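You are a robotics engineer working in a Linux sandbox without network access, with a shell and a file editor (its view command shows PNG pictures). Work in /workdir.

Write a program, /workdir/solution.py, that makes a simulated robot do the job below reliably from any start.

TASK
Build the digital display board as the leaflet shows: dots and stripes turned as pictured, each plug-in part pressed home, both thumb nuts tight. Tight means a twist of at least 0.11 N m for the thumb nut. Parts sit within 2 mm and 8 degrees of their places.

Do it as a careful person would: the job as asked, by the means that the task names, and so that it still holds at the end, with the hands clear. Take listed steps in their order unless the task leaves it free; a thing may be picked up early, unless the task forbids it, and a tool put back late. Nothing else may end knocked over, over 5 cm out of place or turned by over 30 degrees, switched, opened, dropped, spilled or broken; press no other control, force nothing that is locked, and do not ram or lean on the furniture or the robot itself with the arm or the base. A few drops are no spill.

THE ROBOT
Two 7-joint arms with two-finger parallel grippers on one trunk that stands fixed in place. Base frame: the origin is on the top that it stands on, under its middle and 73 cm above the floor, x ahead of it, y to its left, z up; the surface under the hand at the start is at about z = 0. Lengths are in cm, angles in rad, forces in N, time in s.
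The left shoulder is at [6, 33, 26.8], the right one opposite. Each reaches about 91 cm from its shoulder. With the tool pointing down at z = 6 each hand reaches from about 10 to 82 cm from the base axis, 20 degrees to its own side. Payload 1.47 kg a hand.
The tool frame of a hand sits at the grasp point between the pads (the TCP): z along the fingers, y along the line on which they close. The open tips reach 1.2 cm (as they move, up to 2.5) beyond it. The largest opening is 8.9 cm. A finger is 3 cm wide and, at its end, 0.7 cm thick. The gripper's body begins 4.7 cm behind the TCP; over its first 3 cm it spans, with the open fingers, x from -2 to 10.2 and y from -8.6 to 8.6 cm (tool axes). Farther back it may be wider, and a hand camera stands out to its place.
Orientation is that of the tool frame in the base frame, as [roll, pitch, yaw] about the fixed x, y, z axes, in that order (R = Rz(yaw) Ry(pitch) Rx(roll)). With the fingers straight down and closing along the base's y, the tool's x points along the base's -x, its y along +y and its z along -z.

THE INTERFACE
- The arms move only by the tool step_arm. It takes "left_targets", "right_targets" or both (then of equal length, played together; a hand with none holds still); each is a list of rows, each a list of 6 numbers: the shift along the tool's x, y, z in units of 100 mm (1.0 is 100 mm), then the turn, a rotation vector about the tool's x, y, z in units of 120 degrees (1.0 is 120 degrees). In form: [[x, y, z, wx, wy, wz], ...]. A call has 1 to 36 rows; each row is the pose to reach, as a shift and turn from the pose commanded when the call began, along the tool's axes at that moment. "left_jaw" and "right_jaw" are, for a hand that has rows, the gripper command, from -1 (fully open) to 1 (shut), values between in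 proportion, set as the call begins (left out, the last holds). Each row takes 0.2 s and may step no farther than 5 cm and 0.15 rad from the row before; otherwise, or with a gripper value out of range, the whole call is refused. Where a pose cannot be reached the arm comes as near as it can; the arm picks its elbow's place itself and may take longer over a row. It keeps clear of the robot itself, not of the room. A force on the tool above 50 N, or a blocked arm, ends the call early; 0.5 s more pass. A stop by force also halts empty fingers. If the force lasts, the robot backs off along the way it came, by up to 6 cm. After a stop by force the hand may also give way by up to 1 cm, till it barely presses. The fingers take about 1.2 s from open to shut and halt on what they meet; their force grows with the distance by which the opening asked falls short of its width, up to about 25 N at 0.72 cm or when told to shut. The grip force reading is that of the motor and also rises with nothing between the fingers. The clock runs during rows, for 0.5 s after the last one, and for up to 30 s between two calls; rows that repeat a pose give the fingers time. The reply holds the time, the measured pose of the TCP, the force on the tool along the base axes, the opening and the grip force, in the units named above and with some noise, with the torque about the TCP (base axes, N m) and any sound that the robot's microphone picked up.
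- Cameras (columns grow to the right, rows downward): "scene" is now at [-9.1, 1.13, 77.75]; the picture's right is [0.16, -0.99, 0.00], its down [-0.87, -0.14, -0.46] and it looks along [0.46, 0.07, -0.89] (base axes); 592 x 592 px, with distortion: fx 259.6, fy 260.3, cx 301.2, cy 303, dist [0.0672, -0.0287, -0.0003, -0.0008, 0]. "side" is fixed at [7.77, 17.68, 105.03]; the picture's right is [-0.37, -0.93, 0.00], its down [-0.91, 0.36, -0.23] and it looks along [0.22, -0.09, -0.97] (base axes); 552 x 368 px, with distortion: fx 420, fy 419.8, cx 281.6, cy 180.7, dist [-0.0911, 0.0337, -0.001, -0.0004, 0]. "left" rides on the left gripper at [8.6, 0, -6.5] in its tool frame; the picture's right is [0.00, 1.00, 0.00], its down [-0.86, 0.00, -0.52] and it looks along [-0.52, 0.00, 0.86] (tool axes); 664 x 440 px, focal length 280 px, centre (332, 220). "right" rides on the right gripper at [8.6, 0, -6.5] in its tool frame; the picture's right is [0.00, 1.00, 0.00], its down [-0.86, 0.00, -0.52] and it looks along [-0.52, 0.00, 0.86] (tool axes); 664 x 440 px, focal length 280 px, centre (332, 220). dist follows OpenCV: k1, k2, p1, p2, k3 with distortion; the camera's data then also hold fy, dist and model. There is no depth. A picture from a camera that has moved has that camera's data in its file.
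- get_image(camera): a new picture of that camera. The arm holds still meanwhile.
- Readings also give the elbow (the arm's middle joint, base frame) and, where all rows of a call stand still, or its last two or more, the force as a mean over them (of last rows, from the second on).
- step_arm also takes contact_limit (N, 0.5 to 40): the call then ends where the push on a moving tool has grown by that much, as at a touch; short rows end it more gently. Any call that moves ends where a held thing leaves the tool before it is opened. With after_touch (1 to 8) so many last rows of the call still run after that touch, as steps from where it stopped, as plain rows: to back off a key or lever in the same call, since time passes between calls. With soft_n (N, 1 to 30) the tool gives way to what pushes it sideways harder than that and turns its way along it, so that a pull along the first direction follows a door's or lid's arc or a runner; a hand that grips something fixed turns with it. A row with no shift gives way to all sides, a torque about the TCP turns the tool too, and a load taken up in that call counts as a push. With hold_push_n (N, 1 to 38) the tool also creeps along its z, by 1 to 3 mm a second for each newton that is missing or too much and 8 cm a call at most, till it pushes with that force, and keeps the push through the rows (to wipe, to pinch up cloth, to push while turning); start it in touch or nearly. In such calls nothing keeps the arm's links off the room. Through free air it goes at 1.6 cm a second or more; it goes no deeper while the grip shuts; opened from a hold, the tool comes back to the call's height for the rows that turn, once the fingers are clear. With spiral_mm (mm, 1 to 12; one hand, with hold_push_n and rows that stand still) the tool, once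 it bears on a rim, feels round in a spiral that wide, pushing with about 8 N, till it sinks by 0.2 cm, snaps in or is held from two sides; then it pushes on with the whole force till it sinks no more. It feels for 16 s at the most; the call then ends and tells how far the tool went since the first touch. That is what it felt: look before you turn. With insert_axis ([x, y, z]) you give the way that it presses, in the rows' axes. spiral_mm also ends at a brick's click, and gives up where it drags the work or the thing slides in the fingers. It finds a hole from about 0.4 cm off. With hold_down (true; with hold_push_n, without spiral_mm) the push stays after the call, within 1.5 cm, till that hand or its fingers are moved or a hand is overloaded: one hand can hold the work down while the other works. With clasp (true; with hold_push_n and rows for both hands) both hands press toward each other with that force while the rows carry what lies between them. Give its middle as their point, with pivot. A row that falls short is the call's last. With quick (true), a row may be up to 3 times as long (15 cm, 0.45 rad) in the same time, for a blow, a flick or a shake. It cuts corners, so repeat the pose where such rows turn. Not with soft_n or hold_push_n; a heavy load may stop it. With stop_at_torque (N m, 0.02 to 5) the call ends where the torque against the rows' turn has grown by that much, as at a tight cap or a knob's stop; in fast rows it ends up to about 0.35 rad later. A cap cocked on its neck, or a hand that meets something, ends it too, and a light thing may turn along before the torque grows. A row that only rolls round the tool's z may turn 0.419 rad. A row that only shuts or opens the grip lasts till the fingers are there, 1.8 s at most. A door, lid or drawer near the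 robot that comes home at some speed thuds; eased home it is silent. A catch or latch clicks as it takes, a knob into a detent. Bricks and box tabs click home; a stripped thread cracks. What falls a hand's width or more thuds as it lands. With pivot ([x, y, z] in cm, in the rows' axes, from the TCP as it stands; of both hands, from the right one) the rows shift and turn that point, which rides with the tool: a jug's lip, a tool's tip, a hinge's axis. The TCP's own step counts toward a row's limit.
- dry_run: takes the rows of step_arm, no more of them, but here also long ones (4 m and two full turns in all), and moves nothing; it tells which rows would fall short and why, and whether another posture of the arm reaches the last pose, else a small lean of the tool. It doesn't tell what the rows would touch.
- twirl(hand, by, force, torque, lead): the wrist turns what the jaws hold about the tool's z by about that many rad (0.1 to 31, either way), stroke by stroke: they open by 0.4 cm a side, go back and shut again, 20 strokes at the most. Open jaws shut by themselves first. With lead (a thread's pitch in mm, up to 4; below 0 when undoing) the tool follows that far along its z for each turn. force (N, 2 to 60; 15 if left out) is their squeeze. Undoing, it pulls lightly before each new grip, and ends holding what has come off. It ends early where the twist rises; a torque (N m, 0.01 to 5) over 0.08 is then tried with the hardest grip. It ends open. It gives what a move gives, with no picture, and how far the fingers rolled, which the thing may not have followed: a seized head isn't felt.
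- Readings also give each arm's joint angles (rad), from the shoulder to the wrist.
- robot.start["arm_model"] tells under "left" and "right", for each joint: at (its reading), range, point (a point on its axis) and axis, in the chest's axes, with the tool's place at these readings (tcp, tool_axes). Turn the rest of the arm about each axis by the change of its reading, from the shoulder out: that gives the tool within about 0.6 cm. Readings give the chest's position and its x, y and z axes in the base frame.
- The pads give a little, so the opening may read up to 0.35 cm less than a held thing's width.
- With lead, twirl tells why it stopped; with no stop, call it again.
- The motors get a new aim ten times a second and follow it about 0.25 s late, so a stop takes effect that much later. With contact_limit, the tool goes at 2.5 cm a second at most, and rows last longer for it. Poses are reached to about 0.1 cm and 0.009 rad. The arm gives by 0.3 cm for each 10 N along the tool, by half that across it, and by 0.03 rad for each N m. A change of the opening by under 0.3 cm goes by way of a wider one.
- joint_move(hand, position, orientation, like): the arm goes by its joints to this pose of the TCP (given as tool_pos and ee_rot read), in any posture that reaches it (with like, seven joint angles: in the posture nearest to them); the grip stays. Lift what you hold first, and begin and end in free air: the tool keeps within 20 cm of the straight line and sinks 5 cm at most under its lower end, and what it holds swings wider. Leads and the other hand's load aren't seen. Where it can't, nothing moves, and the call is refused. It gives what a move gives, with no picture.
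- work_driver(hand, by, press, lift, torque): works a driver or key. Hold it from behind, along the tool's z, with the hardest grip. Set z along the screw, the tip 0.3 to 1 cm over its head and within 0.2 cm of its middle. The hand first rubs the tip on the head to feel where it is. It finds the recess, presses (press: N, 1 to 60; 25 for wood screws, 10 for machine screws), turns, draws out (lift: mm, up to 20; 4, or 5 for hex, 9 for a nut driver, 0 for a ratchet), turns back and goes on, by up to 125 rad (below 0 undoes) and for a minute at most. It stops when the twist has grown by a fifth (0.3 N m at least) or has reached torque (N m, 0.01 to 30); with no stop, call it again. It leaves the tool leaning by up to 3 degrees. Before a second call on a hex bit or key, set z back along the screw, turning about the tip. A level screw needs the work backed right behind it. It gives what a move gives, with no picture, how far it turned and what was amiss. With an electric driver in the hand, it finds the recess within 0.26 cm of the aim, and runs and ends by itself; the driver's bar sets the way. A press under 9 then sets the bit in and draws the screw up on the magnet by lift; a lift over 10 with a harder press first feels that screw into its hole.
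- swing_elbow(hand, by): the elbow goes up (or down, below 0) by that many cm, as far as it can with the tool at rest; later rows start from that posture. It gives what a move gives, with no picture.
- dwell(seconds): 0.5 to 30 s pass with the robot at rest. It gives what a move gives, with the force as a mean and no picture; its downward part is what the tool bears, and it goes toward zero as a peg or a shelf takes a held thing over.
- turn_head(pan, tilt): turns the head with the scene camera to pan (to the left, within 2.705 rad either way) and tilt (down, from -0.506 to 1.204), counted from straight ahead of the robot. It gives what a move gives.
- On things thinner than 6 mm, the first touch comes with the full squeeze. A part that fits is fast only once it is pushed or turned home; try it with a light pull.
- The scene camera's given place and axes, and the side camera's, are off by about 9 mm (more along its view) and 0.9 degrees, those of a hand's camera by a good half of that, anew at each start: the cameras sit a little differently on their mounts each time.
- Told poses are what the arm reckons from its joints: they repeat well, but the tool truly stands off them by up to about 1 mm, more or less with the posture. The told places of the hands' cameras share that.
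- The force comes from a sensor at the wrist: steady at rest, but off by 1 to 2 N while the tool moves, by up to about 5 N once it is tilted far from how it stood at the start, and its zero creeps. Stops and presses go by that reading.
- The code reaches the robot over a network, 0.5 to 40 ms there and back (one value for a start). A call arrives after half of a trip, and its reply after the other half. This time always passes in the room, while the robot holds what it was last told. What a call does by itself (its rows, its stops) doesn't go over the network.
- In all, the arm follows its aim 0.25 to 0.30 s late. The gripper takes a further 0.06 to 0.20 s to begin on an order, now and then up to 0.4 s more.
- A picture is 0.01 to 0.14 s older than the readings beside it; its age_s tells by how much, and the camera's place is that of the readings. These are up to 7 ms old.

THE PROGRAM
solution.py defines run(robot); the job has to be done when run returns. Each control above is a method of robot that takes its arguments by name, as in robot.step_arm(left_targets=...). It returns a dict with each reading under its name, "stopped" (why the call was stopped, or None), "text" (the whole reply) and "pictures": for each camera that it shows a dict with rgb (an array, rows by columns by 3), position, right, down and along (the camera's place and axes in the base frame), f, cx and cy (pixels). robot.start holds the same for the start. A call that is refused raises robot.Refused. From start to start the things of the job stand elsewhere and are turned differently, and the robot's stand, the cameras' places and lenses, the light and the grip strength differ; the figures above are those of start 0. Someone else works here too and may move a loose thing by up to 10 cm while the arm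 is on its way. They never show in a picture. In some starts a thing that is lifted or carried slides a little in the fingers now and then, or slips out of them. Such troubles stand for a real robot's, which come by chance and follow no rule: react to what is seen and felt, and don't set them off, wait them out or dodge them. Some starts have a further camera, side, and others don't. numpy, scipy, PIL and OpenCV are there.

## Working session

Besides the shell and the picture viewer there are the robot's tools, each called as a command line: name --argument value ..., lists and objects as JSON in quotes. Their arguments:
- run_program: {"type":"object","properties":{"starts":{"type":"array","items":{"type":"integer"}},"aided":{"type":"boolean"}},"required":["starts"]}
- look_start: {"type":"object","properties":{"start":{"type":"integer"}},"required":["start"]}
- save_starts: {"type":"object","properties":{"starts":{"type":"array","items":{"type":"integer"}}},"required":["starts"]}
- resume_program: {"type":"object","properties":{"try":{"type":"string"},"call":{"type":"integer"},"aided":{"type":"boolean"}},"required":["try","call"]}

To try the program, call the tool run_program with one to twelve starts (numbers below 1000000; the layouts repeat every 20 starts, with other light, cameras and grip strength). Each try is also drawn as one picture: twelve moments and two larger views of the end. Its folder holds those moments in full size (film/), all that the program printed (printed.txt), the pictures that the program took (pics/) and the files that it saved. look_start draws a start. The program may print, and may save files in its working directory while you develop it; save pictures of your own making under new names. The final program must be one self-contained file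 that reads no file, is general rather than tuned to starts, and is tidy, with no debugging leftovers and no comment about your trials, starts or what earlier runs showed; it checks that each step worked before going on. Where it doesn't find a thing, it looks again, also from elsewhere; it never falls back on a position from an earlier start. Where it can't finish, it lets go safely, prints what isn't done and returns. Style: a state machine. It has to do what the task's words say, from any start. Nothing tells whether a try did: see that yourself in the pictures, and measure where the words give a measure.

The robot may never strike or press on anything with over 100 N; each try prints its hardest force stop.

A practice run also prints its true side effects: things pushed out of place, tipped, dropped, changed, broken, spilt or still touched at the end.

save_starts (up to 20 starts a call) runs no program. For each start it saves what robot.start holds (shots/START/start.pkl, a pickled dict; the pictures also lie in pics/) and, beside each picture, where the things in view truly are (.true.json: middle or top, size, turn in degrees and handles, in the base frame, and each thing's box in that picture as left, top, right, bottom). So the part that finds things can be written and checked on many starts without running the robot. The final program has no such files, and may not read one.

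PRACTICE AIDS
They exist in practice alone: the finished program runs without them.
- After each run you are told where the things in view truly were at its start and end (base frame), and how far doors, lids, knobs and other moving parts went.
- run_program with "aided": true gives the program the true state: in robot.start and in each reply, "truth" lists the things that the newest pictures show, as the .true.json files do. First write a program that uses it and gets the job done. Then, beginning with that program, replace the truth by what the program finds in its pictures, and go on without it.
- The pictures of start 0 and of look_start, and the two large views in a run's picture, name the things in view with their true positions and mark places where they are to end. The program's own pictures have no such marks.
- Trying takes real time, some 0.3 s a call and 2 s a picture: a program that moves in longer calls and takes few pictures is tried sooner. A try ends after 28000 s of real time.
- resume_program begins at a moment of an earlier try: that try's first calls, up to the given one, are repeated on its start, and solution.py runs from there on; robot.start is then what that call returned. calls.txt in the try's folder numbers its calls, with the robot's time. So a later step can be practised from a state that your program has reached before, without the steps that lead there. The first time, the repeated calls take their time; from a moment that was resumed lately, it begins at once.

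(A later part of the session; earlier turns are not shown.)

```bash
cd /workdir && cat src/l_job.py
```

```text
# ----------------------------------------------------------------------------
# The job, as a state machine
# ----------------------------------------------------------------------------

MOST_SETBACKS, MOST_MOVES, MOST_PUT_DOWNS = 16, 16, 3
NUT_TORQUE, THREAD_PITCH = 0.16, 0.07
STRIPE_PLAY = 4.5


class State(Enum):
    FIND_BOARD = auto()
    CALIBRATE = auto()
    SURVEY = auto()
    CHOOSE = auto()
    SEARCH = auto()
    INSPECT = auto()
    PLAN = auto()
    DRAG = auto()
    PICK = auto()
    LIFT = auto()
    SHOW = auto()
    SET_DOWN = auto()
    SEAT = auto()
    VERIFY = auto()
    PRESS = auto()
    ALIGN = auto()
    TWIST = auto()
    TIGHTEN = auto()
    FINAL_CHECK = auto()
    RECOVER = auto()
    FINISH = auto()
    DONE = auto()


class Job:
    """Each state is the method of its name, which does one step, checks it and gives the next state."""

    def __init__(self, robot):
        self.rig = Rig(robot)
        self.arms = list(self.rig.arms.values())
        self.table = None
        self.board_views = {}
        self.seat = self.part = self.move = None
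        self.views, self.hints = [], []
        self.setbacks = self.moves = self.put_downs = self.unloaded = 0
        self.snapped = self.pressed = False
        self.tight, self.checked = set(), set()

    def run(self, state=State.FIND_BOARD):
        while state is not State.DONE:
            state = self.step(state)

    def step(self, state):
        try:
            return getattr(self, f"on_{state.name.lower()}")()
        except (Trouble, self.rig.robot.Refused) as trouble:
            print(f"{self.seat.label if self.seat else 'setting up'}: {trouble}")
            self.setbacks += 1
            if isinstance(trouble, Slipped):
                self.hints.append(trouble.place)
            if state is State.FINISH:
                return State.DONE
            return State.RECOVER if self.setbacks < MOST_SETBACKS + MOST_PUT_DOWNS + 2 else State.FINISH

    # -- helpers

    def park(self, arm):
        y = min(39, self.table.board[1, 3] + 38) if arm.name == "left" else -42
        arm.park([pose([x, y, 26], downward(side)) for x in (26, 30) for side in (-30, 0, 30)])

    def use(self, arm):
        """Only one arm at a time is out over the table."""
        if arm.other.out:
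            self.park(arm.other)
        self.rig.busy = arm
        return arm

    def look_at(self, point, arm=None, side=None, **how):
        """Views of a point by the given arm, or else by the handier one."""
        def distance(candidate):
            return np.linalg.norm(point - candidate.chain.shoulder) - 12 * (candidate is self.rig.busy)

        arm = arm or min(self.arms, key=distance)
        try:
            return look_at(self.use(arm), point, side, **how)
        except NoWay:
            return look_at(self.use(arm.other), point, side, **how)

    def update_room(self):
        board = self.table.board[:3, 3]
        anywhere = [pose([board[0] + 14, y, 0]) for y in (-42, 0, 42)]
        self.rig.room = room_shape(board, [self.table.fixtures[LEAFLET]] if LEAFLET in self.table.fixtures else anywhere)
        self.rig.relief = self.table.relief()

    def place_of(self, seat):
        return self.table.board @ seat.place

    def stands_in_seat(self, part):
        shift, turn = misfit(part, self.place_of(self.seat))
        return part.kind is self.seat.kind and np.hypot(*shift[:2]) < 0.3 and shift[2] < self.seat.entry and turn < 20

    def settle(self):
        """The part is home. That ends its step, unless it has a stripe to be checked."""
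        if self.seat.kind.striped:
            return State.ALIGN
        self.table.seated[self.seat] = self.seat.place
        return State.CHOOSE

    def check_board(self, views):
        if self.table.adjust_fixture(BOARD, views) < 0.3 and not self.table.follow_fixture(BOARD, views):
            self.hints.append(None)
            raise Trouble("the board is not where it was")

    # -- getting to know the table

    def on_find_board(self):
        board = rough_board(self.rig.robot.start["pictures"].values())
        for pan, tilt in ((0, 1.0), (0.6, 1.0), (-0.6, 1.0), (0, 0.6)):
            if board is None:
                self.rig.call("turn_head", pan=pan, tilt=tilt)
                board = rough_board([self.rig.robot.get_image(camera="scene")["pictures"]["scene"]])
        if board is None:
            raise Trouble("the board is not in sight")
        self.table = Table(board)
        self.update_room()
        self.rig.busy = self.rig.arms["right"]
        return State.CALIBRATE

    def on_calibrate(self):
        """Learn how a hand's camera sits, from four sides over the board."""
        arm = self.use(next(arm for arm in self.arms if arm not in self.board_views))
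        place = self.table.board[:3, 3] + 10.5 * Z
        postures = arm.best_postures([pose(place, downward(0))])[0]
        if not len(postures):
            raise NoWay(f"the {arm.name} arm does not reach the board")
        sense = np.sign(arm.chain.frames(postures[:1])[0, 6, 2, :3] @ arm.chain.axes[6])
        sides = sorted(np.arange(0, 360, 90) + 35 * self.setbacks, key=lambda side: wrap(np.degrees(postures[0, 6]) + sense * side))
        views = []
        for side in sides:
            with suppress(NoWay):
                arm.travel(pose(place, downward(side)), width=FULL_OPENING * (side != sides[-1]))
                arm.stay(2)
                views.append(arm.look())
        if len(views) < 3:
            raise NoWay(f"the {arm.name} hand can't turn over the board")
        for view in views:
            view.develop()
            view.expect([])
        board = self.table.board if self.board_views else seek(views, BOARD, range(-120, -59, 5))[0]
        board, share = calibrate(arm.camera, views, board)
        note("calibrated", round(share, 2), board[:2, 3].round(2), round(heading(board[:3, 0]), 2), np.median(arm.camera.casts, axis=0).round(2))
        if share < 0.45:
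            arm.camera.error = np.eye(4)
            raise Trouble(f"the {arm.name} camera does not make out the board")
        self.table.fixtures[BOARD] = board
        self.board_views[arm] = views + self.sweep(arm)
        return State.SURVEY if len(self.board_views) == 2 else State.CALIBRATE

    def sweep(self, arm):
        """Views of the arm's half of the table."""
        x, y = self.table.board[:2, 3] + RANDOM.uniform(-3, 3, 2) * (self.seat is not None)
        views = []
        for ahead, aside in ((11, 7), (11, 22), (11, 37), (-11, 37), (-11, 22), (-11, 7)):
            point = [max(17, x + ahead), y + (aside if arm.name == "left" else -aside), 0]
            with suppress(NoWay):
                arm.travel_to_any([[looking(point, 22, side, 25, 6)] for side in (-120, -90, -60, 60, 90, 120)], width=0)
                views.append(arm.look())
        return views

    def on_survey(self):
        """Map the whole table anew."""
        views = []
        for arm in sorted(self.arms, key=lambda arm: arm is not self.rig.busy):
            views += self.board_views[arm] or self.sweep(self.use(arm))
            self.board_views[arm] = []
        self.table.map(views)
        self.update_room()
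        return State.CHOOSE

    # -- finding the next part

    def on_choose(self):
        seat = next((seat for seat in SEATS if seat not in self.table.seated or (seat.kind.name == "nut" and seat not in self.tight)), None)
        if seat is not self.seat:
            self.seat, self.setbacks, self.moves, self.pressed = seat, 0, 0, False
        if seat is None:
            return State.FINAL_CHECK
        if self.setbacks >= MOST_SETBACKS:
            return State.FINISH
        if seat in self.table.seated:
            return State.TIGHTEN
        parts = [part for part in self.table.loose if part.kind is seat.kind]
        parts = [part for part in parts if part.belief > SURE] or parts
        if not parts or self.hints:
            return State.SEARCH
        self.update_room()
        moves = [Planner(self.rig, self.table, part).to_seat(seat, self.arms) for part in parts]
        self.part, self.move = min(zip(parts, moves), key=lambda pair: pair[1].cost if pair[1] else MOST_COST + 1 / pair[0].belief)
        return State.INSPECT

    def on_search(self):
        """Look where something went missing, then closer at doubtful parts, then everywhere."""
        if self.hints:
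            point = self.hints.pop()
            if point is None:
                return State.SURVEY
            views = self.look_at(point * [1, 1, 0], close=False)
            self.table.find_missing(views, plan_round(point, 14, 14))
            return State.CHOOSE
        doubtful = self.table.doubtful()
        if doubtful:
            self.part, self.move = doubtful[0], None
            return State.INSPECT
        self.hints.append(None)
        self.setbacks += 2
        raise Trouble(f"no {self.seat.kind.name} is in sight")

    def on_inspect(self):
        """Look closely at the part and at what lies next to it."""
        table, point = self.table, self.part.middle
        side = heading((self.move.start @ self.move.hold)[:3, 0]) if self.move else None
        self.views = self.look_at(point, self.move and self.move.arm, side, facing=self.part.telling_sides())
        for shape, _ in around(table.fixtures.items(), point, 2):
            if shape is not LEAFLET:
                table.adjust_fixture(shape, self.views)
        neighbours = [part for part in table.loose if part is not self.part and np.linalg.norm(part.middle - point) < 4.5]
        self.part = table.review(self.views, self.part, afresh=True)
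        if not self.part:
            self.hints.append(point)
            self.setbacks += 0.5
            return State.CHOOSE
        for part in neighbours:
            table.review(self.views, part)
        table.find_parts(self.views, plan_round(point, 5, 5))
        return State.PLAN if self.part.kind is self.seat.kind else State.CHOOSE

    def on_plan(self):
        """Find a way to the seat; failing that, make room."""
        self.update_room()
        self.moves += 1
        if self.moves > MOST_MOVES:
            return State.FINISH
        if self.stands_in_seat(self.part) and not self.pressed:
            self.table.loose.remove(self.part)
            self.snapped = False
            return State.VERIFY
        self.move = Planner(self.rig, self.table, self.part).next_move(self.seat, self.arms, FAIR_COST + 3 * (self.moves - 1))
        if self.move:
            return State.PICK
        points = np.array([self.part.middle, self.place_of(self.seat)[:3, 3]])
        gaps = {part: part.kind.shape.distance(apply(inv(part.pose), points)).min() for part in self.table.loose if part is not self.part}
        for part in sorted(gaps, key=gaps.get):
            self.move = gaps[part] < 4 and Planner(self.rig, self.table, part).aside(self.arms)
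            if self.move:
                self.part = part
                return State.PICK
        self.move = Planner(self.rig, self.table, self.part).drag(self.arms)
        if not self.move:
            raise Trouble("there is no way to take hold of the part")
        return State.DRAG

    # -- moving it

    def on_drag(self):
        """Where the fingers don't fit round a part, a fingertip on top of it draws it clear."""
        move, arm = self.move, self.use(self.move.arm)
        start, goal = move.start @ move.hold, move.goal @ move.hold
        arm.approach(shifted(start, 0.6 * Z), [start, goal], 0)
        sink(arm, arm.aim, 0.8, 2)
        arm.follow([arm.aim] * 4 + through([arm.aim, shifted(arm.aim, (goal - start)[:3, 3])], 0.15), rest=1, hold_push_n=3)
        arm.aim = arm.pose
        arm.glide(shifted(arm.aim, 0.5 * Z), shifted(arm.aim, 2.5 * Z), step=0.3, rest=1)
        self.part.pose, self.move = shifted(move.start, 0.75 * (goal - start)[:3, 3]), None
        return State.INSPECT

    def on_pick(self):
        move, kind, arm = self.move, self.part.kind, self.use(self.move.arm)
        grasp = move.start @ move.hold
        arm.approach(shifted(grasp, HOVER * way_out(grasp)), [grasp], move.width + 2 * move.gap)
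        arm.stay(3)
        view, self.unloaded = arm.look(), arm.force[2]
        start = self.table.track(self.part, move.start, view, [other for other in self.views if other.camera is view.camera])
        if start is None:
            self.setbacks += 1
            return State.INSPECT if self.setbacks < MOST_SETBACKS else State.RECOVER
        grasp, move.start = start @ move.hold, start
        arm.glide(shifted(grasp, 1.5 * way_out(grasp)), grasp, step=0.3, rest=1, contact_limit=4)
        if np.linalg.norm(arm.pose[:3, 3] - grasp[:3, 3]) > 0.3:
            raise Trouble("the fingers met something on their way down")
        arm.stay(2, width=0)
        if not arm.holds(move.width):
            raise Trouble(f"the fingers shut to {arm.opening:.1f} cm instead of {move.width:.1f}")
        move.hold = move.hold @ pose((inv(grasp) @ arm.pose)[:3, 3] * [1, 0, 1])
        arm.held, arm.held_width = (kind, inv(move.hold)), move.width
        return State.TWIST if move.twists else State.LIFT

    def on_lift(self):
        """Lift the part, gently at first where it may be stuck."""
        move, kind, arm, start, unloaded = self.move, self.part.kind, self.move.arm, self.move.start, self.unloaded
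        on_board = BOARD.distance(apply(inv(self.table.board), self.part.middle)) < 2 and self.part.middle[2] > PCB_TOP
        plugged, trial = kind.pins and start[2, 2] > 0.8 and start[2, 3] > 0.6, 0.55 if on_board else 1.2
        stuck = (on_board or plugged) and not lift_off(arm, trial, unloaded)
        if stuck and not (plugged and pry(arm, apply(start, PIN * Z), trial, unloaded)):
            let_go(arm)
            self.pressed = False
            raise Trouble("the part is stuck fast")
        self.table.loose.remove(self.part)
        self.put_downs = 0
        arm.glide(shifted(arm.aim, 1.0 * Z), shifted(arm.aim, 2.5 * Z), step=0.5)
        if stuck:
            raise Trouble("the part had to be pried loose, and needs a new grip")
        return State.SET_DOWN if not move.seats else State.SHOW if kind.round and kind.pins else State.SEAT

    def on_show(self):
        """A round part may sit turned in the fingers: let the other hand's camera see how its pins stand."""
        move, arm, kind = self.move, self.move.arm, self.part.kind
        views = show_foot(arm, move.hold, kind.striped)
        self.use(arm)
        turn = turn_in_hand(views, kind, arm.pose @ inv(move.hold), arm)
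        if turn is None:
            raise Trouble("the pins don't show where they should be")
        move.start, move.hold = move.start @ pose(R=rot(Z, turn)), pose(R=rot(Z, -turn)) @ move.hold
        arm.held = kind, inv(move.hold)
        onward = Planner(self.rig, self.table, self.part).carry_on(move, self.seat)
        if not onward:
            raise Trouble("the pins point the wrong way for this grip")
        self.move = onward
        return State.SEAT

    def on_set_down(self):
        move, arm, kind = self.move, self.move.arm, self.part.kind
        T, back = move.goal @ move.hold, move.goal is move.start
        arm.approach(shifted(T, 1.3 * Z), [T])
        drop = 0 if back else apply(move.goal, kind.shape.corners)[:, 2].min()
        sink(arm, arm.aim, arm.aim[2, 3] - T[2, 3] + 0.1 * (drop < 0.1), 2)
        self.table.loose.append(replace(self.part, pose=shifted(move.goal, -drop * Z), leaning=back and self.part.leaning, inspected=False))
        let_go(arm, move.gap if back else WIDE_GAP)
        return State.CHOOSE

    def on_seat(self):
        """Lower the part into its seat, feel for the seat if it stands on the rim, and push it home."""
        move, arm, seat = self.move, self.move.arm, self.seat
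        tool = inv(self.table.board) @ move.goal @ move.hold
        lift = max(0.0, (apply(inv(self.table.board) @ move.goal, seat.kind.middle) - apply(seat.place, seat.kind.middle))[2])
        above = seat.entry - lift + 0.3
        arm.approach(shifted(self.table.board @ tool, (above + 0.3) * Z), [self.table.board @ tool])
        self.check_board([arm.look()])
        home = self.table.board @ tool
        arm.glide(shifted(home, above * Z), step=0.3, rest=4)
        snaps, unloaded = self.rig.snaps, arm.force[2]

        def short():
            return arm.pose[2, 3] - home[2, 3]

        def entered():
            return self.rig.snaps > snaps or (short() < np.clip(above - 0.62, 0.2, 0.6) and np.hypot(*(arm.pose - home)[:2, 3]) < 0.5)

        force = min(seat.push, FIRST_PUSH)
        sink(arm, arm.aim, above + (0 if lift > 0.1 else 0.15 + GIVE * force), force)
        note("push", round(short(), 2), self.rig.snaps > snaps)
        if not entered():
            feel_for_hole(arm, seat.push)
            note("spiral", round(short(), 2), (arm.pose - home)[:2, 3].round(2), self.rig.snaps > snaps)
        elif seat.snaps:
            sink(arm, arm.aim, arm.aim[2, 3] - home[2, 3] + 0.25 + GIVE * seat.push, seat.push)
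            note("push on", round(short(), 2), self.rig.snaps > snaps)
        if not entered() and lift_off(arm, 0.6, unloaded):
            raise Trouble("the part does not go in")
        self.snapped, self.pressed = self.rig.snaps > snaps, False
        let_go(arm)
        return State.VERIFY

    def on_verify(self):
        """See that the part is in its seat. Where neither a snap nor the picture tells that it is home, it is pressed."""
        seat, table, arm, place = self.seat, self.table, self.rig.busy, self.place_of(self.seat)
        middle = apply(place, seat.kind.middle)
        views = [arm.look()]
        self.check_board(views)
        if turned_round(views, seat.kind, place):
            table.loose.append(Part(seat.kind, place @ seat.kind.turned(rot(Z, 180)), match=SURE, share=1))
            raise Trouble("the part is in its seat the wrong way round")
        shown = self.snapped or table.shows(views, seat.kind, self.place_of(seat))
        if not shown:
            views, known = self.look_at(middle, arm), list(table.loose)
            self.check_board(views)
            shown = table.shows(views, seat.kind, self.place_of(seat))
        if not shown:
            table.find_parts(views, plan_round(middle, 7, 7))
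            found = [part for part in table.loose if part not in known and part.kind is seat.kind]
            if any(not self.stands_in_seat(part) for part in found):
                raise Trouble("the part lies beside its seat")
            table.loose = [part for part in table.loose if part not in found]
            shown = any(abs(misfit(part, place)[0][2]) < 0.15 for part in found)
        if not shown or (seat.snaps and not self.snapped):
            return State.PRESS
        return self.settle()

    def on_press(self):
        """Push the part home with the shut fingertips, which also tell how high it stands."""
        seat, place, relief = self.seat, self.place_of(self.seat), self.table.relief()
        top = np.r_[apply(place, seat.kind.middle)[:2], apply(place, seat.kind.shape.corners)[:, 2].max() + fingertip(0)]
        tools = [pose(top, downward(side)) for side in range(0, 360, 30)]
        options = [(crowding(T[:3, :3], [top], 0, 0, relief, self.rig.room)[0] + arm.reach_cost(T) + 3 * (arm is not self.rig.busy), arm, T)
                   for arm in self.arms for T in tools]
        cost, arm, T = min(options, key=lambda option: option[0])
        self.pressed = True
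        self.hints.append(top)
        if not np.isfinite(cost):
            raise NoWay("there is no room to press the part")
        above, force = seat.entry + 0.4, seat.push + 4
        self.use(arm).approach(shifted(T, above * Z), [T], 0)
        sink(arm, arm.aim, above + 0.15 + GIVE * force, force)
        proud = arm.pose[2, 3] - T[2, 3]
        note("press", round(proud, 2))
        arm.glide(shifted(arm.aim, 2.5 * Z), rest=1)
        if abs(proud) > 0.2:
            raise Trouble("the part does not go home" if proud > 0 else "the part is not in its seat")
        self.hints.pop()
        return self.settle()

    def on_align(self):
        """A capacitor's pins have play in their slot, so see where its stripe points."""
        seat, table, place = self.seat, self.table, self.place_of(self.seat)
        self.views = self.look_at(apply(place, seat.kind.middle), self.rig.busy, facing=[heading(-place[:3, 0])])
        self.check_board(self.views)
        self.part, place = table.stripe(self.views, seat.kind, self.place_of(seat)), self.place_of(seat)
        turn = heading((inv(place) @ self.part.pose)[:3, 0])
        note("align", round(turn, 1), round(self.part.share, 2), (self.part.pose - place)[:3, 3].round(2))
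        if abs(turn) < STRIPE_PLAY and self.part.share > 0.45:
            table.seated[seat] = seat.place
            return State.CHOOSE
        self.part.pose, self.pressed = place @ pose(R=rot(Z, turn)), abs(turn) > 45
        table.loose.append(self.part)
        self.moves += 1
        self.update_room()
        move = Planner(self.rig, table, self.part).best_move([self.part.pose], [place], arms=self.arms)
        if not move or self.pressed or self.part.share < 0.45 or self.moves > MOST_MOVES:
            raise Trouble("the stripe does not point to the left")
        self.move = replace(move, twists=True)
        return State.PICK

    def on_twist(self):
        """Turn a part straight where it stands in its socket."""
        move, arm = self.move, self.move.arm
        turn = np.radians(heading((inv(move.start) @ move.goal)[:3, 0]))
        arm.follow(through([arm.aim, nudged(arm.aim, move.start[:3, 3], np.r_[0, 0, 0, turn * Z])[0]], 0.1, 0.03), rest=3, stop_at_torque=0.2)
        note("twist", round(np.degrees(turn), 1), arm.torque)
        let_go(arm)
        self.table.loose.remove(self.part)
        self.snapped = False
        return State.PRESS

    def on_tighten(self):
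        """Turn a nut down until the twist at the wrist rises to the torque asked for."""
        seat, table, kind = self.seat, self.table, self.seat.kind
        width, foot = kind.size[0], table.seated[seat][2, 3]

        def tool(R):
            return pose(self.place_of(seat)[:3, 3] * [1, 1, 0] + (foot + 0.17 + fingertip(width)) * Z, R)

        options = [(arm.reach_cost(tool(downward(side))) + (arm is not self.rig.busy), arm, side) for arm in self.arms for side in range(0, 360, 45)]
        _, arm, side = min(options, key=lambda option: option[0])
        self.use(arm).approach(shifted(tool(downward(side)), HOVER * Z), [tool(downward(side))], width + 1.0)
        self.check_board([arm.look()])
        for _ in range(5):
            T = tool(downward(heading(arm.pose[:3, 0])))
            arm.glide(T, step=0.3, rest=1, contact_limit=5)
            if np.linalg.norm(arm.pose[:3, 3] - T[:3, 3]) > 0.3:
                raise Trouble("the fingers met something beside the nut")
            reply = self.rig.call("twirl", hand=arm.name, by=31, lead=10 * THREAD_PITCH, torque=NUT_TORQUE)
            arm.aim = arm.pose
            rolled = re.search(r"fingers rolled: (-?[\d.]+)", reply["text"])
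            foot = max(TIGHT_NUT, foot - (abs(float(rolled[1])) if rolled else 0) * THREAD_PITCH / (2 * np.pi))
            table.seated[seat] = shifted(seat.place, (foot - seat.place[2, 3]) * Z)
            if reply["stopped"]:
                break
        arm.glide(shifted(arm.aim, 3 * Z), step=0.7, rest=1)
        views = [arm.look()]
        self.check_board(views)
        down = shifted(seat.place, (TIGHT_NUT - seat.place[2, 3]) * Z)
        del table.seated[seat]
        seen = table.shows(views, kind, table.board @ down)
        table.seated[seat] = down if seen else shifted(seat.place, (foot - seat.place[2, 3]) * Z)
        if not reply["stopped"]:
            table.loose.append(Part(kind, table.board @ table.seated.pop(seat) @ kind.turned(rot(X, 180)), True, match=SURE, share=1))
            raise Trouble("the nut spins without taking the thread, so it is to be turned over")
        if "torque" not in reply["stopped"] or not seen:
            raise Trouble(f"the nut is not tight yet ({reply['stopped']})")
        self.tight.add(seat)
        return State.CHOOSE

    def on_final_check(self):
        """Look over the board once more. A part in the open that doesn't show in its seat is checked again."""
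        table = self.table
        views = self.look_at(apply(table.board, [0, -2.5, SOCKET_TOP]))
        self.check_board(views)
        for seat in SEATS:
            if seat not in self.checked and seat.place[1, 3] < 0:
                self.checked.add(seat)
                del table.seated[seat]
                shown = table.shows(views, seat.kind, self.place_of(seat))
                if not shown or seat.kind.striped:
                    self.seat, self.snapped, self.pressed = seat, False, False
                    return State.ALIGN if shown else State.VERIFY
                table.seated[seat] = seat.place
        return State.FINISH

    # -- when something goes wrong, and at the end

    def on_recover(self):
        """Put down what is held and get clear, then take stock."""
        arm = self.rig.busy
        if arm and arm.other.out and arm.other.parked is not None:
            self.park(arm.other)
        self.rig.call("dwell", seconds=1.5)
        if arm and arm.held and arm.opening > 0.12:
            self.put_downs += 1 if arm.holds(arm.held_width) else MOST_PUT_DOWNS + 1
            planner = Planner(self.rig, self.table, self.part)
            onward = self.put_downs <= MOST_PUT_DOWNS and planner.carry_on(self.move, None)
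            if onward:
                self.move = onward
                return State.SET_DOWN
            self.hints.append(empty_hand(arm, planner.free_spots(2)))
        if arm:
            arm.aim = arm.pose
            if arm.held or arm.headroom(arm.pose) < -0.2:
                let_go(arm, rise=1.5)
            arm.rise()
        if self.setbacks >= MOST_SETBACKS:
            return State.FINISH
        return State.FIND_BOARD if not self.table else State.CALIBRATE if len(self.board_views) < 2 else State.CHOOSE

    def on_finish(self):
        left = [seat.label for seat in SEATS if not self.table or seat not in self.table.seated or (seat.kind.name == "nut" and seat not in self.tight)]
        print("Not done: " + ", ".join(left) if left else "The board is built.")
        arm = self.rig.busy
        if arm and arm.held:
            let_go(arm)
        if arm:
            self.park(arm)
        return State.DONE


def note(*words):
    pass


def run(robot):
    cv2.setNumThreads(1)
    Job(robot).run()
```

```bash
cd /workdir && cat src/b_kin.py src/h_scene.py src/k_hand.py
```

```text
# ----------------------------------------------------------------------------
# Arm kinematics
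# ----------------------------------------------------------------------------


class Chain:
    """One arm's joints, from the model that the robot tells."""

    def __init__(self, model, chest):
        self.at = np.array(model["at"])
        self.low, self.high = np.array(model["range"]).T
        self.points = np.array(model["point"]) + chest
        self.axes = unit(model["axis"])
        self.tool = pose(np.array(model["tcp"]) + chest, Rotation.from_matrix(np.array(model["tool_axes"]).T).as_matrix())
        self.shoulder = self.points[0]
        self.sense = np.sign(self.axes[0, 2])
        self.balls = self._balls()

    def _balls(self):
        """Spheres round the links: (joint that carries it, centre at the model's readings, radius)."""
        upright = self.frames(np.zeros((1, 7)))[0]
        outline = [(1, 0, 0, 6, 6), (1, 0, 9, 4, 6), (2, 0, 18, 0, 6), (2, 5.2, 29.3, 3, 6), (3, 5.2, 29.3, 6.5, 5),
                   (3, -2.5, 31, 5, 5), (3, -2.5, 39, 2, 5), (4, -2.5, 47, 0, 5), (4, -2.5, 55, 3, 5),
                   (4, -2.5, 63.5, 4, 5), (5, -10, 63.5, 0, 5), (5, -10, 70, 0, 4.5)]
        return [(j, apply(inv(upright[j]), self.shoulder + [x, s * y, z]), r)
                for j, x, z, y, r in outline for s in ((1, -1) if y else (1,))]

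    def frames(self, q):
        """For postures q (n x 7), how each link has moved from the model's readings."""
        out = np.empty((len(q), 7, 4, 4))
        T = np.eye(4)
        for j in range(7):
            K = np.cross(np.eye(3), self.axes[j])
            a = (q[:, j] - self.at[j])[:, None, None]
            step = np.tile(np.eye(4), (len(q), 1, 1))
            step[:, :3, :3] += np.sin(a) * K + (1 - np.cos(a)) * (K @ K)
            step[:, :3, 3] = self.points[j] - step[:, :3, :3] @ self.points[j]
            out[:, j] = T = T @ step
        return out

    def tool_at(self, q):
        return self.frames(np.atleast_2d(q))[:, 6] @ self.tool

    def spheres(self, q):
        """Centres (n x k x 3) and radii (k) of the spheres round the links."""
        F = self.frames(np.atleast_2d(q))
        centres = np.stack([F[:, j, :3, :3] @ c + F[:, j, :3, 3] for j, c, _ in self.balls], 1)
        return centres, np.array([r for _, _, r in self.balls])

    def _jacobians(self, F):
        axes = np.einsum("njab,jb->nja", F[:, :, :3, :3], self.axes)
        points = np.einsum("njab,jb->nja", F[:, :, :3, :3], self.points) + F[:, :, :3, 3]
        return np.concatenate([np.cross(axes, (F[:, 6] @ self.tool)[:, None, :3, 3] - points) / 30, axes], 2)

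    def agility(self, q):
        """How freely the tool can move from each posture: 0 at a singular one, about 0.4 at best."""
        J = self._jacobians(self.frames(np.atleast_2d(q)))
        return np.sqrt(np.abs(np.linalg.eigvalsh(J.transpose(0, 2, 1) @ J)[:, 0]))

    def solve(self, targets, q, rounds=25):
        """Postures near q (n x 7) that reach the targets (n x 4 x 4), and which of them do."""
        q = np.array(q, float)
        for _ in range(rounds):
            F = self.frames(q)
            T = F[:, 6] @ self.tool
            error = np.hstack([(targets[:, :3, 3] - T[:, :3, 3]) / 30,
                               rotvec(targets[:, :3, :3] @ T[:, :3, :3].transpose(0, 2, 1))])
            size = np.linalg.norm(error, axis=1)
            if size.max() < 3e-4:
                break
            J = self._jacobians(F)
            gain = np.linalg.solve(J.transpose(0, 2, 1) @ J + 1e-3 * np.eye(6), error[..., None])
            step = (J @ gain)[..., 0]
            q += step / np.maximum(1, np.abs(step).max(1, keepdims=True) / 0.5)
            q[:, :6] = np.clip(q[:, :6], self.low[:6], self.high[:6])
        q[:, 6] = wrap(q[:, 6], 2 * np.pi)
        return q, (size < 2e-3) & (self.slack(q) >= 0)

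    def slack(self, q):
        """How far the postures are from the nearest joint limit."""
        return np.minimum(q - self.low, self.high - q).min(-1)

    def postures(self, target):
        """Postures that reach the target with the elbow swung to different sides."""
        flange = apply(target, [0, 0, -15]) - self.shoulder
        toward = np.arctan2(flange[1], flange[0])
        bend = np.interp(np.hypot(*flange[:2]), [20, 70], [-0.5, 0.8])
        seeds = [[self.sense * (toward - swing), bend, self.sense * swing, 2.6 - bend, 0, 0.6, 0]
                 for swing in (0, 0.4, -0.4, 0.8, -0.8, 1.3, -1.3)]
        seeds += [[self.sense * toward, bend, 0, 2.6 - bend, roll, 0.3, 0] for roll in (1.2, -1.2, 2.4, -2.4)]
        seeds = np.array(seeds)
        spin = (self.tool_at(seeds)[:, :3, :3].transpose(0, 2, 1) @ target[:3, :3])
        seeds[:, 6] = self.sense * np.arctan2(spin[:, 1, 0] - spin[:, 0, 1], spin[:, 0, 0] + spin[:, 1, 1])
        q, good = self.solve(np.tile(target, (len(seeds), 1, 1)), seeds)
        return q[good]

# ----------------------------------------------------------------------------
# Finding the fixtures
# ----------------------------------------------------------------------------

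FACING_ROBOT = rot(Z, -90)
PLAN_STEP = 0.5
PLAN = np.stack(np.meshgrid(np.arange(-5, 70, PLAN_STEP), np.arange(-65, 60, PLAN_STEP), [0.0], indexing="ij"), -1)[:, :, 0]


def rough_board(pictures):
    """Where pictures of any camera show a green board with a navy rim, or None."""
    green, navy, bare = np.zeros((3, *PLAN.shape[:2]), np.float32)
    for picture in pictures:
        local = apply(inv(told_pose(picture)), PLAN + 1.3 * Z)
        flat = local[..., :2] / np.maximum(local[..., 2:], 1)
        square = np.sum(flat ** 2, -1, keepdims=True)
        k1, k2 = picture.get("dist", (0, 0))[:2]
        pixels = flat * (1 + k1 * square + k2 * square ** 2) * picture["f"] + [picture["cx"], picture["cy"]]
        pixels = np.where((square < 2.2) & (local[..., 2:] > 1), pixels, -9).astype(np.float32)
        colour = log_colour(np.asarray(picture["rgb"]))
        a, b = cv2.split(cv2.remap(colour[..., :2] - colour_cast(colour), pixels, None, cv2.INTER_LINEAR))
        green += (a < -0.15) & (b > 0.05)
        navy += (a < -0.08) & (b < -0.15)
        bare += (a > 0.13) & (b > 0.18)

    def within(layer, length, width):
        size = int(length / PLAN_STEP) | 1, int(width / PLAN_STEP) | 1
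        return cv2.boxFilter(layer, -1, size, normalize=False, borderType=cv2.BORDER_CONSTANT) * PLAN_STEP ** 2

    score = (2 * within(green, 19, 12) - within(green, 29, 20) + 2 * (within(navy, 24, 14) - within(navy, 17, 10))
             - within(bare, 22, 12))
    return pose(PLAN.reshape(-1, 3)[score.argmax()], FACING_ROBOT) if score.max() > 25 else None


def evidence(views, paint, z):
    """For each point of the plan at the height z, how much better the paint explains it than what is known so far."""
    total, count = np.zeros((2, *PLAN.shape[:2]), np.float32)
    for view in views:
        at = view.offsets(view.project(PLAN + z * Z))
        bins = view.bins.ravel()[at]
        weight = (bins != BLIND) * (20 / np.linalg.norm(PLAN - view.eye[:3, 3], axis=2)) ** 4
        total += weight * (view.ground.ravel()[at] - COSTS[look_of(paint, 1), bins])
        count += weight
    return total / (count + 0.05)


def seek(views, shape, headings=range(0, 360, 5)):
    """Where a large thing stands on the table, and the share of its edges that are found there."""
    points, areas, paints = shape.skin(0.5)
    low = (areas[:, 2] > 0) & (points[:, 2] < 4)
    layers = {layer: evidence(views, *layer) for layer in set(zip(paints[low], np.round(points[low, 2] + 0.01)))}
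    half = int(np.linalg.norm(points[low], axis=1).max() / PLAN_STEP) + 6
    starts = []
    for degrees in headings:
        cells = np.round(points @ rot(Z, degrees)[:2].T / PLAN_STEP).astype(int) + half
        score = 0
        for (paint, z), layer in layers.items():
            stencil = np.zeros((2 * half + 1, 2 * half + 1), np.float32)
            chosen = low & (paints == paint) & (np.round(points[:, 2] + 0.01) == z)
            np.add.at(stencil, tuple(cells[chosen].T), areas[chosen, 2])
            stencil -= 0.8 * cv2.GaussianBlur(stencil, (0, 0), 3)
            score = score + cv2.filter2D(layer, -1, stencil, borderType=cv2.BORDER_CONSTANT)
        starts.append((score.max(), pose(PLAN.reshape(-1, 3)[score.argmax()], rot(Z, degrees))))
    fits = []
    for _ in range(2):
        if starts:
            T = max(starts, key=lambda start: start[0])[1]
            starts = [start for start in starts if angle_between(start[1][:3, 0], T[:3, 0]) > 45]
            near = sorted(views, key=lambda view: -view.sees(apply(T, points[low][::7])).sum())[:5]
            T = climb(lambda poses: likeness(near, shape, poses, 0.6)[0], T, T[:3, 3], level(0.5, 0.04), 6, 60)
            fits.append(snug(near, shape, T, level(0.3, 0.02), (5, 3, 2, 1.5)))
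    return max(fits, key=lambda fit: fit[1])

# ----------------------------------------------------------------------------
# What a hand does with a part
# ----------------------------------------------------------------------------

HOVER, GIVE = 2.2, 0.035  # how far above a part the hand checks its aim; how far the arm gives for each newton
FIRST_PUSH, PRYING_FORCE, HEAVIEST_PART = 9.0, 15.0, 0.85


def viewpoints(arm, point, side, height, lean, slant, width):
    """Two tool poses whose camera sees a point from about that height, `slant` degrees off the vertical."""
    T = looking(point, (height - point[2]) / np.cos(np.radians(slant)), side, lean, CAMERA_TILT - lean - slant)
    T = shifted(T, max(0, -arm.headroom(T, width)) * Z)
    return [shifted(T, way * 4.5 * T[:3, 1]) for way in (1, -1)]


def look_at(arm, point, side=None, close=True, facing=()):
    """Two views of what lies round a point; if that can be done, slanted ones of faces with the headings `facing`, or else from `side`."""
    styles = [(12.5, 0, 14), (14, 12, 0), (17, 25, -20)] if close else [(21, 22, 3), (21, 30, -25)]
    width = FULL_OPENING if close else 0
    trials = [(style, range(0, 360, 30)) for style in styles]
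    if side is not None:
        trials.insert(0, (styles[0], [side]))
    if facing:
        trials.insert(0, ((12, -8, 38), [face + off for face in facing for off in range(-40, 41, 20)]))
    for style, sides in trials:
        pairs = [viewpoints(arm, point, side, *style, width) for side in sides]
        try:
            way = arm.travel_to_any([sorted(pair, key=lambda T: np.linalg.norm(T[:3, 3] - arm.aim[:3, 3])) for pair in pairs], width)
        except NoWay:
            continue
        first = arm.look()
        arm.travel(way[1])
        return [first, arm.look()]
    raise NoWay(f"the {arm.name} camera can't get a view of {point.round(0)}")


def sink(arm, start, depth, force):
    """Go straight down from a pose, slowly where things may meet, till the depth or the force is reached."""
    steps, step = [0.0], 0.08 if force > 6 else 0.06
    while steps[-1] < depth:
        steps.append(min(depth, steps[-1] + (0.25 if 0.9 < steps[-1] < depth - 1 else step)))
    arm.follow([shifted(start, -down * Z) for down in steps[1:]], contact_limit=force, rest=1)


def feel_for_hole(arm, force):
    """With the part on a rim, let the hand feel round in a spiral and push on where it sinks."""
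    if not arm.stay(2, hold_push_n=force, spiral_mm=4, insert_axis=(-arm.aim[2, :3]).tolist()):
        arm.glide(shifted(arm.aim, 1.2 * Z), rest=2)
        arm.aim = arm.pose


def lift_off(arm, height, unloaded):
    """Lift the held part a little. If something heavier hangs on to it, go back down and tell False."""
    low = arm.aim
    arm.glide(shifted(low, height * Z), step=0.3, rest=4)
    note("load", round(unloaded - arm.force[2], 2))
    if unloaded - arm.force[2] < HEAVIEST_PART:
        return True
    sink(arm, arm.aim, height, 4)
    return False


def pry(arm, foot, height, unloaded):
    """Rock a stuck part about its foot, so that a fingertip levers its pins out. Tells whether it then lifts off."""
    low = arm.aim
    for axis in low[:3, :2].T:
        for T in nudged(low, foot, [np.r_[0, 0, 0, np.radians(degrees) * axis] for degrees in (25, -25)]):
            if np.isfinite(awkwardness(T[:3, :3]) + arm.strain(arm.joints, through([low, T]))[0]):
                arm.follow(through([low, T], 0.3, 0.06), rest=2, contact_limit=PRYING_FORCE)
                arm.follow(through([arm.aim, low], 0.3, 0.06), rest=2)
        if lift_off(arm, height, unloaded):
            return True
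    return False


def let_go(arm, gap=TIGHT_GAP, rise=2.5):
    """Ease off, open the fingers a little and draw them back."""
    if np.linalg.norm(arm.pose[:3, 3] - arm.aim[:3, 3]) > 0.1:
        arm.follow([arm.pose])
    arm.held = None
    arm.stay(2, width=arm.opening + 2 * gap)
    arm.glide(shifted(arm.aim, 1.2 * way_out(arm.aim)), shifted(arm.aim, rise * way_out(arm.aim)), step=0.7, rest=1)


def empty_hand(arm, spots):
    """Set down whatever is between the fingers, at one of the spots if the arm gets there. Tells where."""
    arm.held_width = arm.opening
    with suppress(NoWay):
        arm.travel_to_any([[pose(spot + height * Z, downward(side)) for height in (11, 3)] for spot in spots for side in range(0, 360, 90)])
    sink(arm, arm.aim, arm.headroom(arm.pose) + TALLEST + 1, 2)
    let_go(arm, 1.2)
    return arm.pose[:3, 3]


def show_foot(arm, hold, with_sides):
    """Hold a part out with its foot toward the other hand. Gives two views of it from end on, then those of its sides."""
    toward, viewer = np.copysign(90, arm.chain.shoulder[1]), arm.other
    arm.travel_to_any([[pose([x, 0, 19], rot(X, -toward) @ rot(Z, spin)) @ hold] for x in (30, 36) for spin in range(0, 360, 45)])
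    foot = (arm.pose @ inv(hold))[:3, 3]

    def eye(distance, aside, above, roll):
        T = looking(foot, distance, toward + aside, 99 - above, 22)
        return nudged(T, foot, np.r_[0, 0, 0, np.radians(roll) * unit(foot - apply(T, CAMERA_PLACE))])[0]

    for near in (7, 9, 11):
        ways = [[eye(distance, aside, 13, roll) for distance, aside in ((near + 5, 0), (near, -5), (near, 5))] for roll in (0, 45, -45)]
        with suppress(NoWay):
            way = viewer.travel_to_any(ways, FULL_OPENING)
            break
    else:
        raise NoWay("the other hand can't get a view of the pins")
    views = []
    for T in way[1:]:
        viewer.travel(T)
        views.append(viewer.look())
    for aside, above in ((30, 18), (0, 40), (-30, 18)) * with_sides:
        with suppress(NoWay):
            viewer.travel_to_any([[eye(near + 1.5, aside, above, roll)] for roll in (0, 45, -45)])
            views.append(viewer.look())
    viewer.travel(way[0])
    return views


def pin_tips(view, kind, T):
    """From end on the pins are bright spots on a plain foot: by how many degrees and how far they are off the pose T, and how plain they are."""
    step, turns = 0.02, np.arange(-90, 90, 3)
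    grid = step * np.stack(np.meshgrid(*[np.arange(-70, 71)] * 2, [0]), -1)[:, :, 0]

    def plane(z):
        pixels = view.project(apply(T, grid + z * Z)).astype(np.float32)
        return cv2.GaussianBlur(cv2.remap(np.log(view.rgb.astype(np.float32) + 15), pixels, None, cv2.INTER_CUBIC), (0, 0), 1.5)

    def brush(radius):
        return cv2.getStructuringElement(cv2.MORPH_ELLIPSE, (2 * round(radius / step) + 1,) * 2)

    def tips(turn):
        return [rot(Z, turn) @ (pin.corners.mean(0) * [1, 1, 0]) for pin in kind.pins]

    spots = cv2.morphologyEx(plane(0).mean(2), cv2.MORPH_TOPHAT, np.ones((11, 11), np.uint8))
    spots = np.maximum(cv2.GaussianBlur(spots, (0, 0), 1.2) - cv2.GaussianBlur(spots, (0, 0), 4), 0)
    foot, inside = cv2.morphologyEx(plane(PIN), cv2.MORPH_OPEN, brush(0.12)), brush(kind.half[0] - 0.12)
    mean, square = (cv2.filter2D(foot ** power, -1, inside / inside.sum()) for power in (1, 2))
    mottle = cv2.erode(np.sqrt(np.maximum(square - mean ** 2, 0).sum(2)), brush(0.06))
    fits = np.array([np.prod([cv2.warpAffine(spots, np.c_[np.eye(2), -tip[:2] / step], spots.shape) for tip in tips(turn)], 0) for turn in turns])
    fits = fits ** (1 / len(kind.pins)) * np.exp(-mottle / 0.2 - np.sum(grid ** 2, 2))
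    k, i, j = np.unravel_index(fits.argmax(), fits.shape)
    weights = [spots ** 3 * np.exp(-np.sum((grid - grid[i, j] - tip) ** 2, 2) / 0.01) + 1e-12 for tip in tips(turns[k])]
    first, *_, last = (np.tensordot(weight, grid, 2) / weight.sum() for weight in weights)
    return heading(last - first), grid[i, j], fits[k, i, j]


def stripe_shows(views, kind, T, arm):
    """How much speaks for a capacitor's stripe being on the side where the pose T has it."""
    line = np.array([[-kind.half[0], y, z] for y in (-0.06, 0.06) for z in np.linspace(PIN + 0.15, PIN + 0.8 * kind.size[2], 8)])
    line, base = apply(T, line), apply(T, [[0, y, PIN] for y in (-0.3, -0.2, 0.2, 0.3)])
    fingers, total = Shape(finger_solids(arm.opening)), 0.0
    for view in views:
        pale = np.log(view.smooth.min(2).ravel() + 15.0)
        paler = pale[view.offsets(view.project(line))] - np.median(pale[view.offsets(view.project(base))])
        facing = np.maximum(0, unit(view.eye[:3, 3] - line) @ -T[:3, 0] - 0.2)
        hidden = fingers.hides(apply(inv(arm.pose), line), apply(inv(arm.pose), view.eye[:3, 3]), 0.08)
        total += np.sum(facing * ~hidden * np.clip(paler - 0.5, -0.5, 0.5))
    return total


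def turn_in_hand(views, kind, T, arm):
    """By how many degrees a round part that the arm holds is turned from the pose T; None if its pins don't show."""
    turns, shifts, plain = zip(*[pin_tips(view, kind, T) for view in views[:2]])
    note("pins", np.round(turns, 1), np.round(shifts, 2).tolist(), np.round(plain, 2))
    apart = wrap(turns[1] - turns[0], 180)
    if max(plain) < 0.09 or (abs(apart) > 10 and max(plain) < 1.5 * min(plain)):
        return None
    turn = turns[np.argmax(plain)] if abs(apart) > 10 else turns[0] + apart / 2
    if kind.striped:
        here, opposite = (stripe_shows(views, kind, T @ pose(shifts[np.argmax(plain)], rot(Z, turn + side)), arm) for side in (0, 180))
        note("stripe", round(here, 1), round(opposite, 1))
        turn += 180 * (opposite > here + 0.5)
    return turn
```

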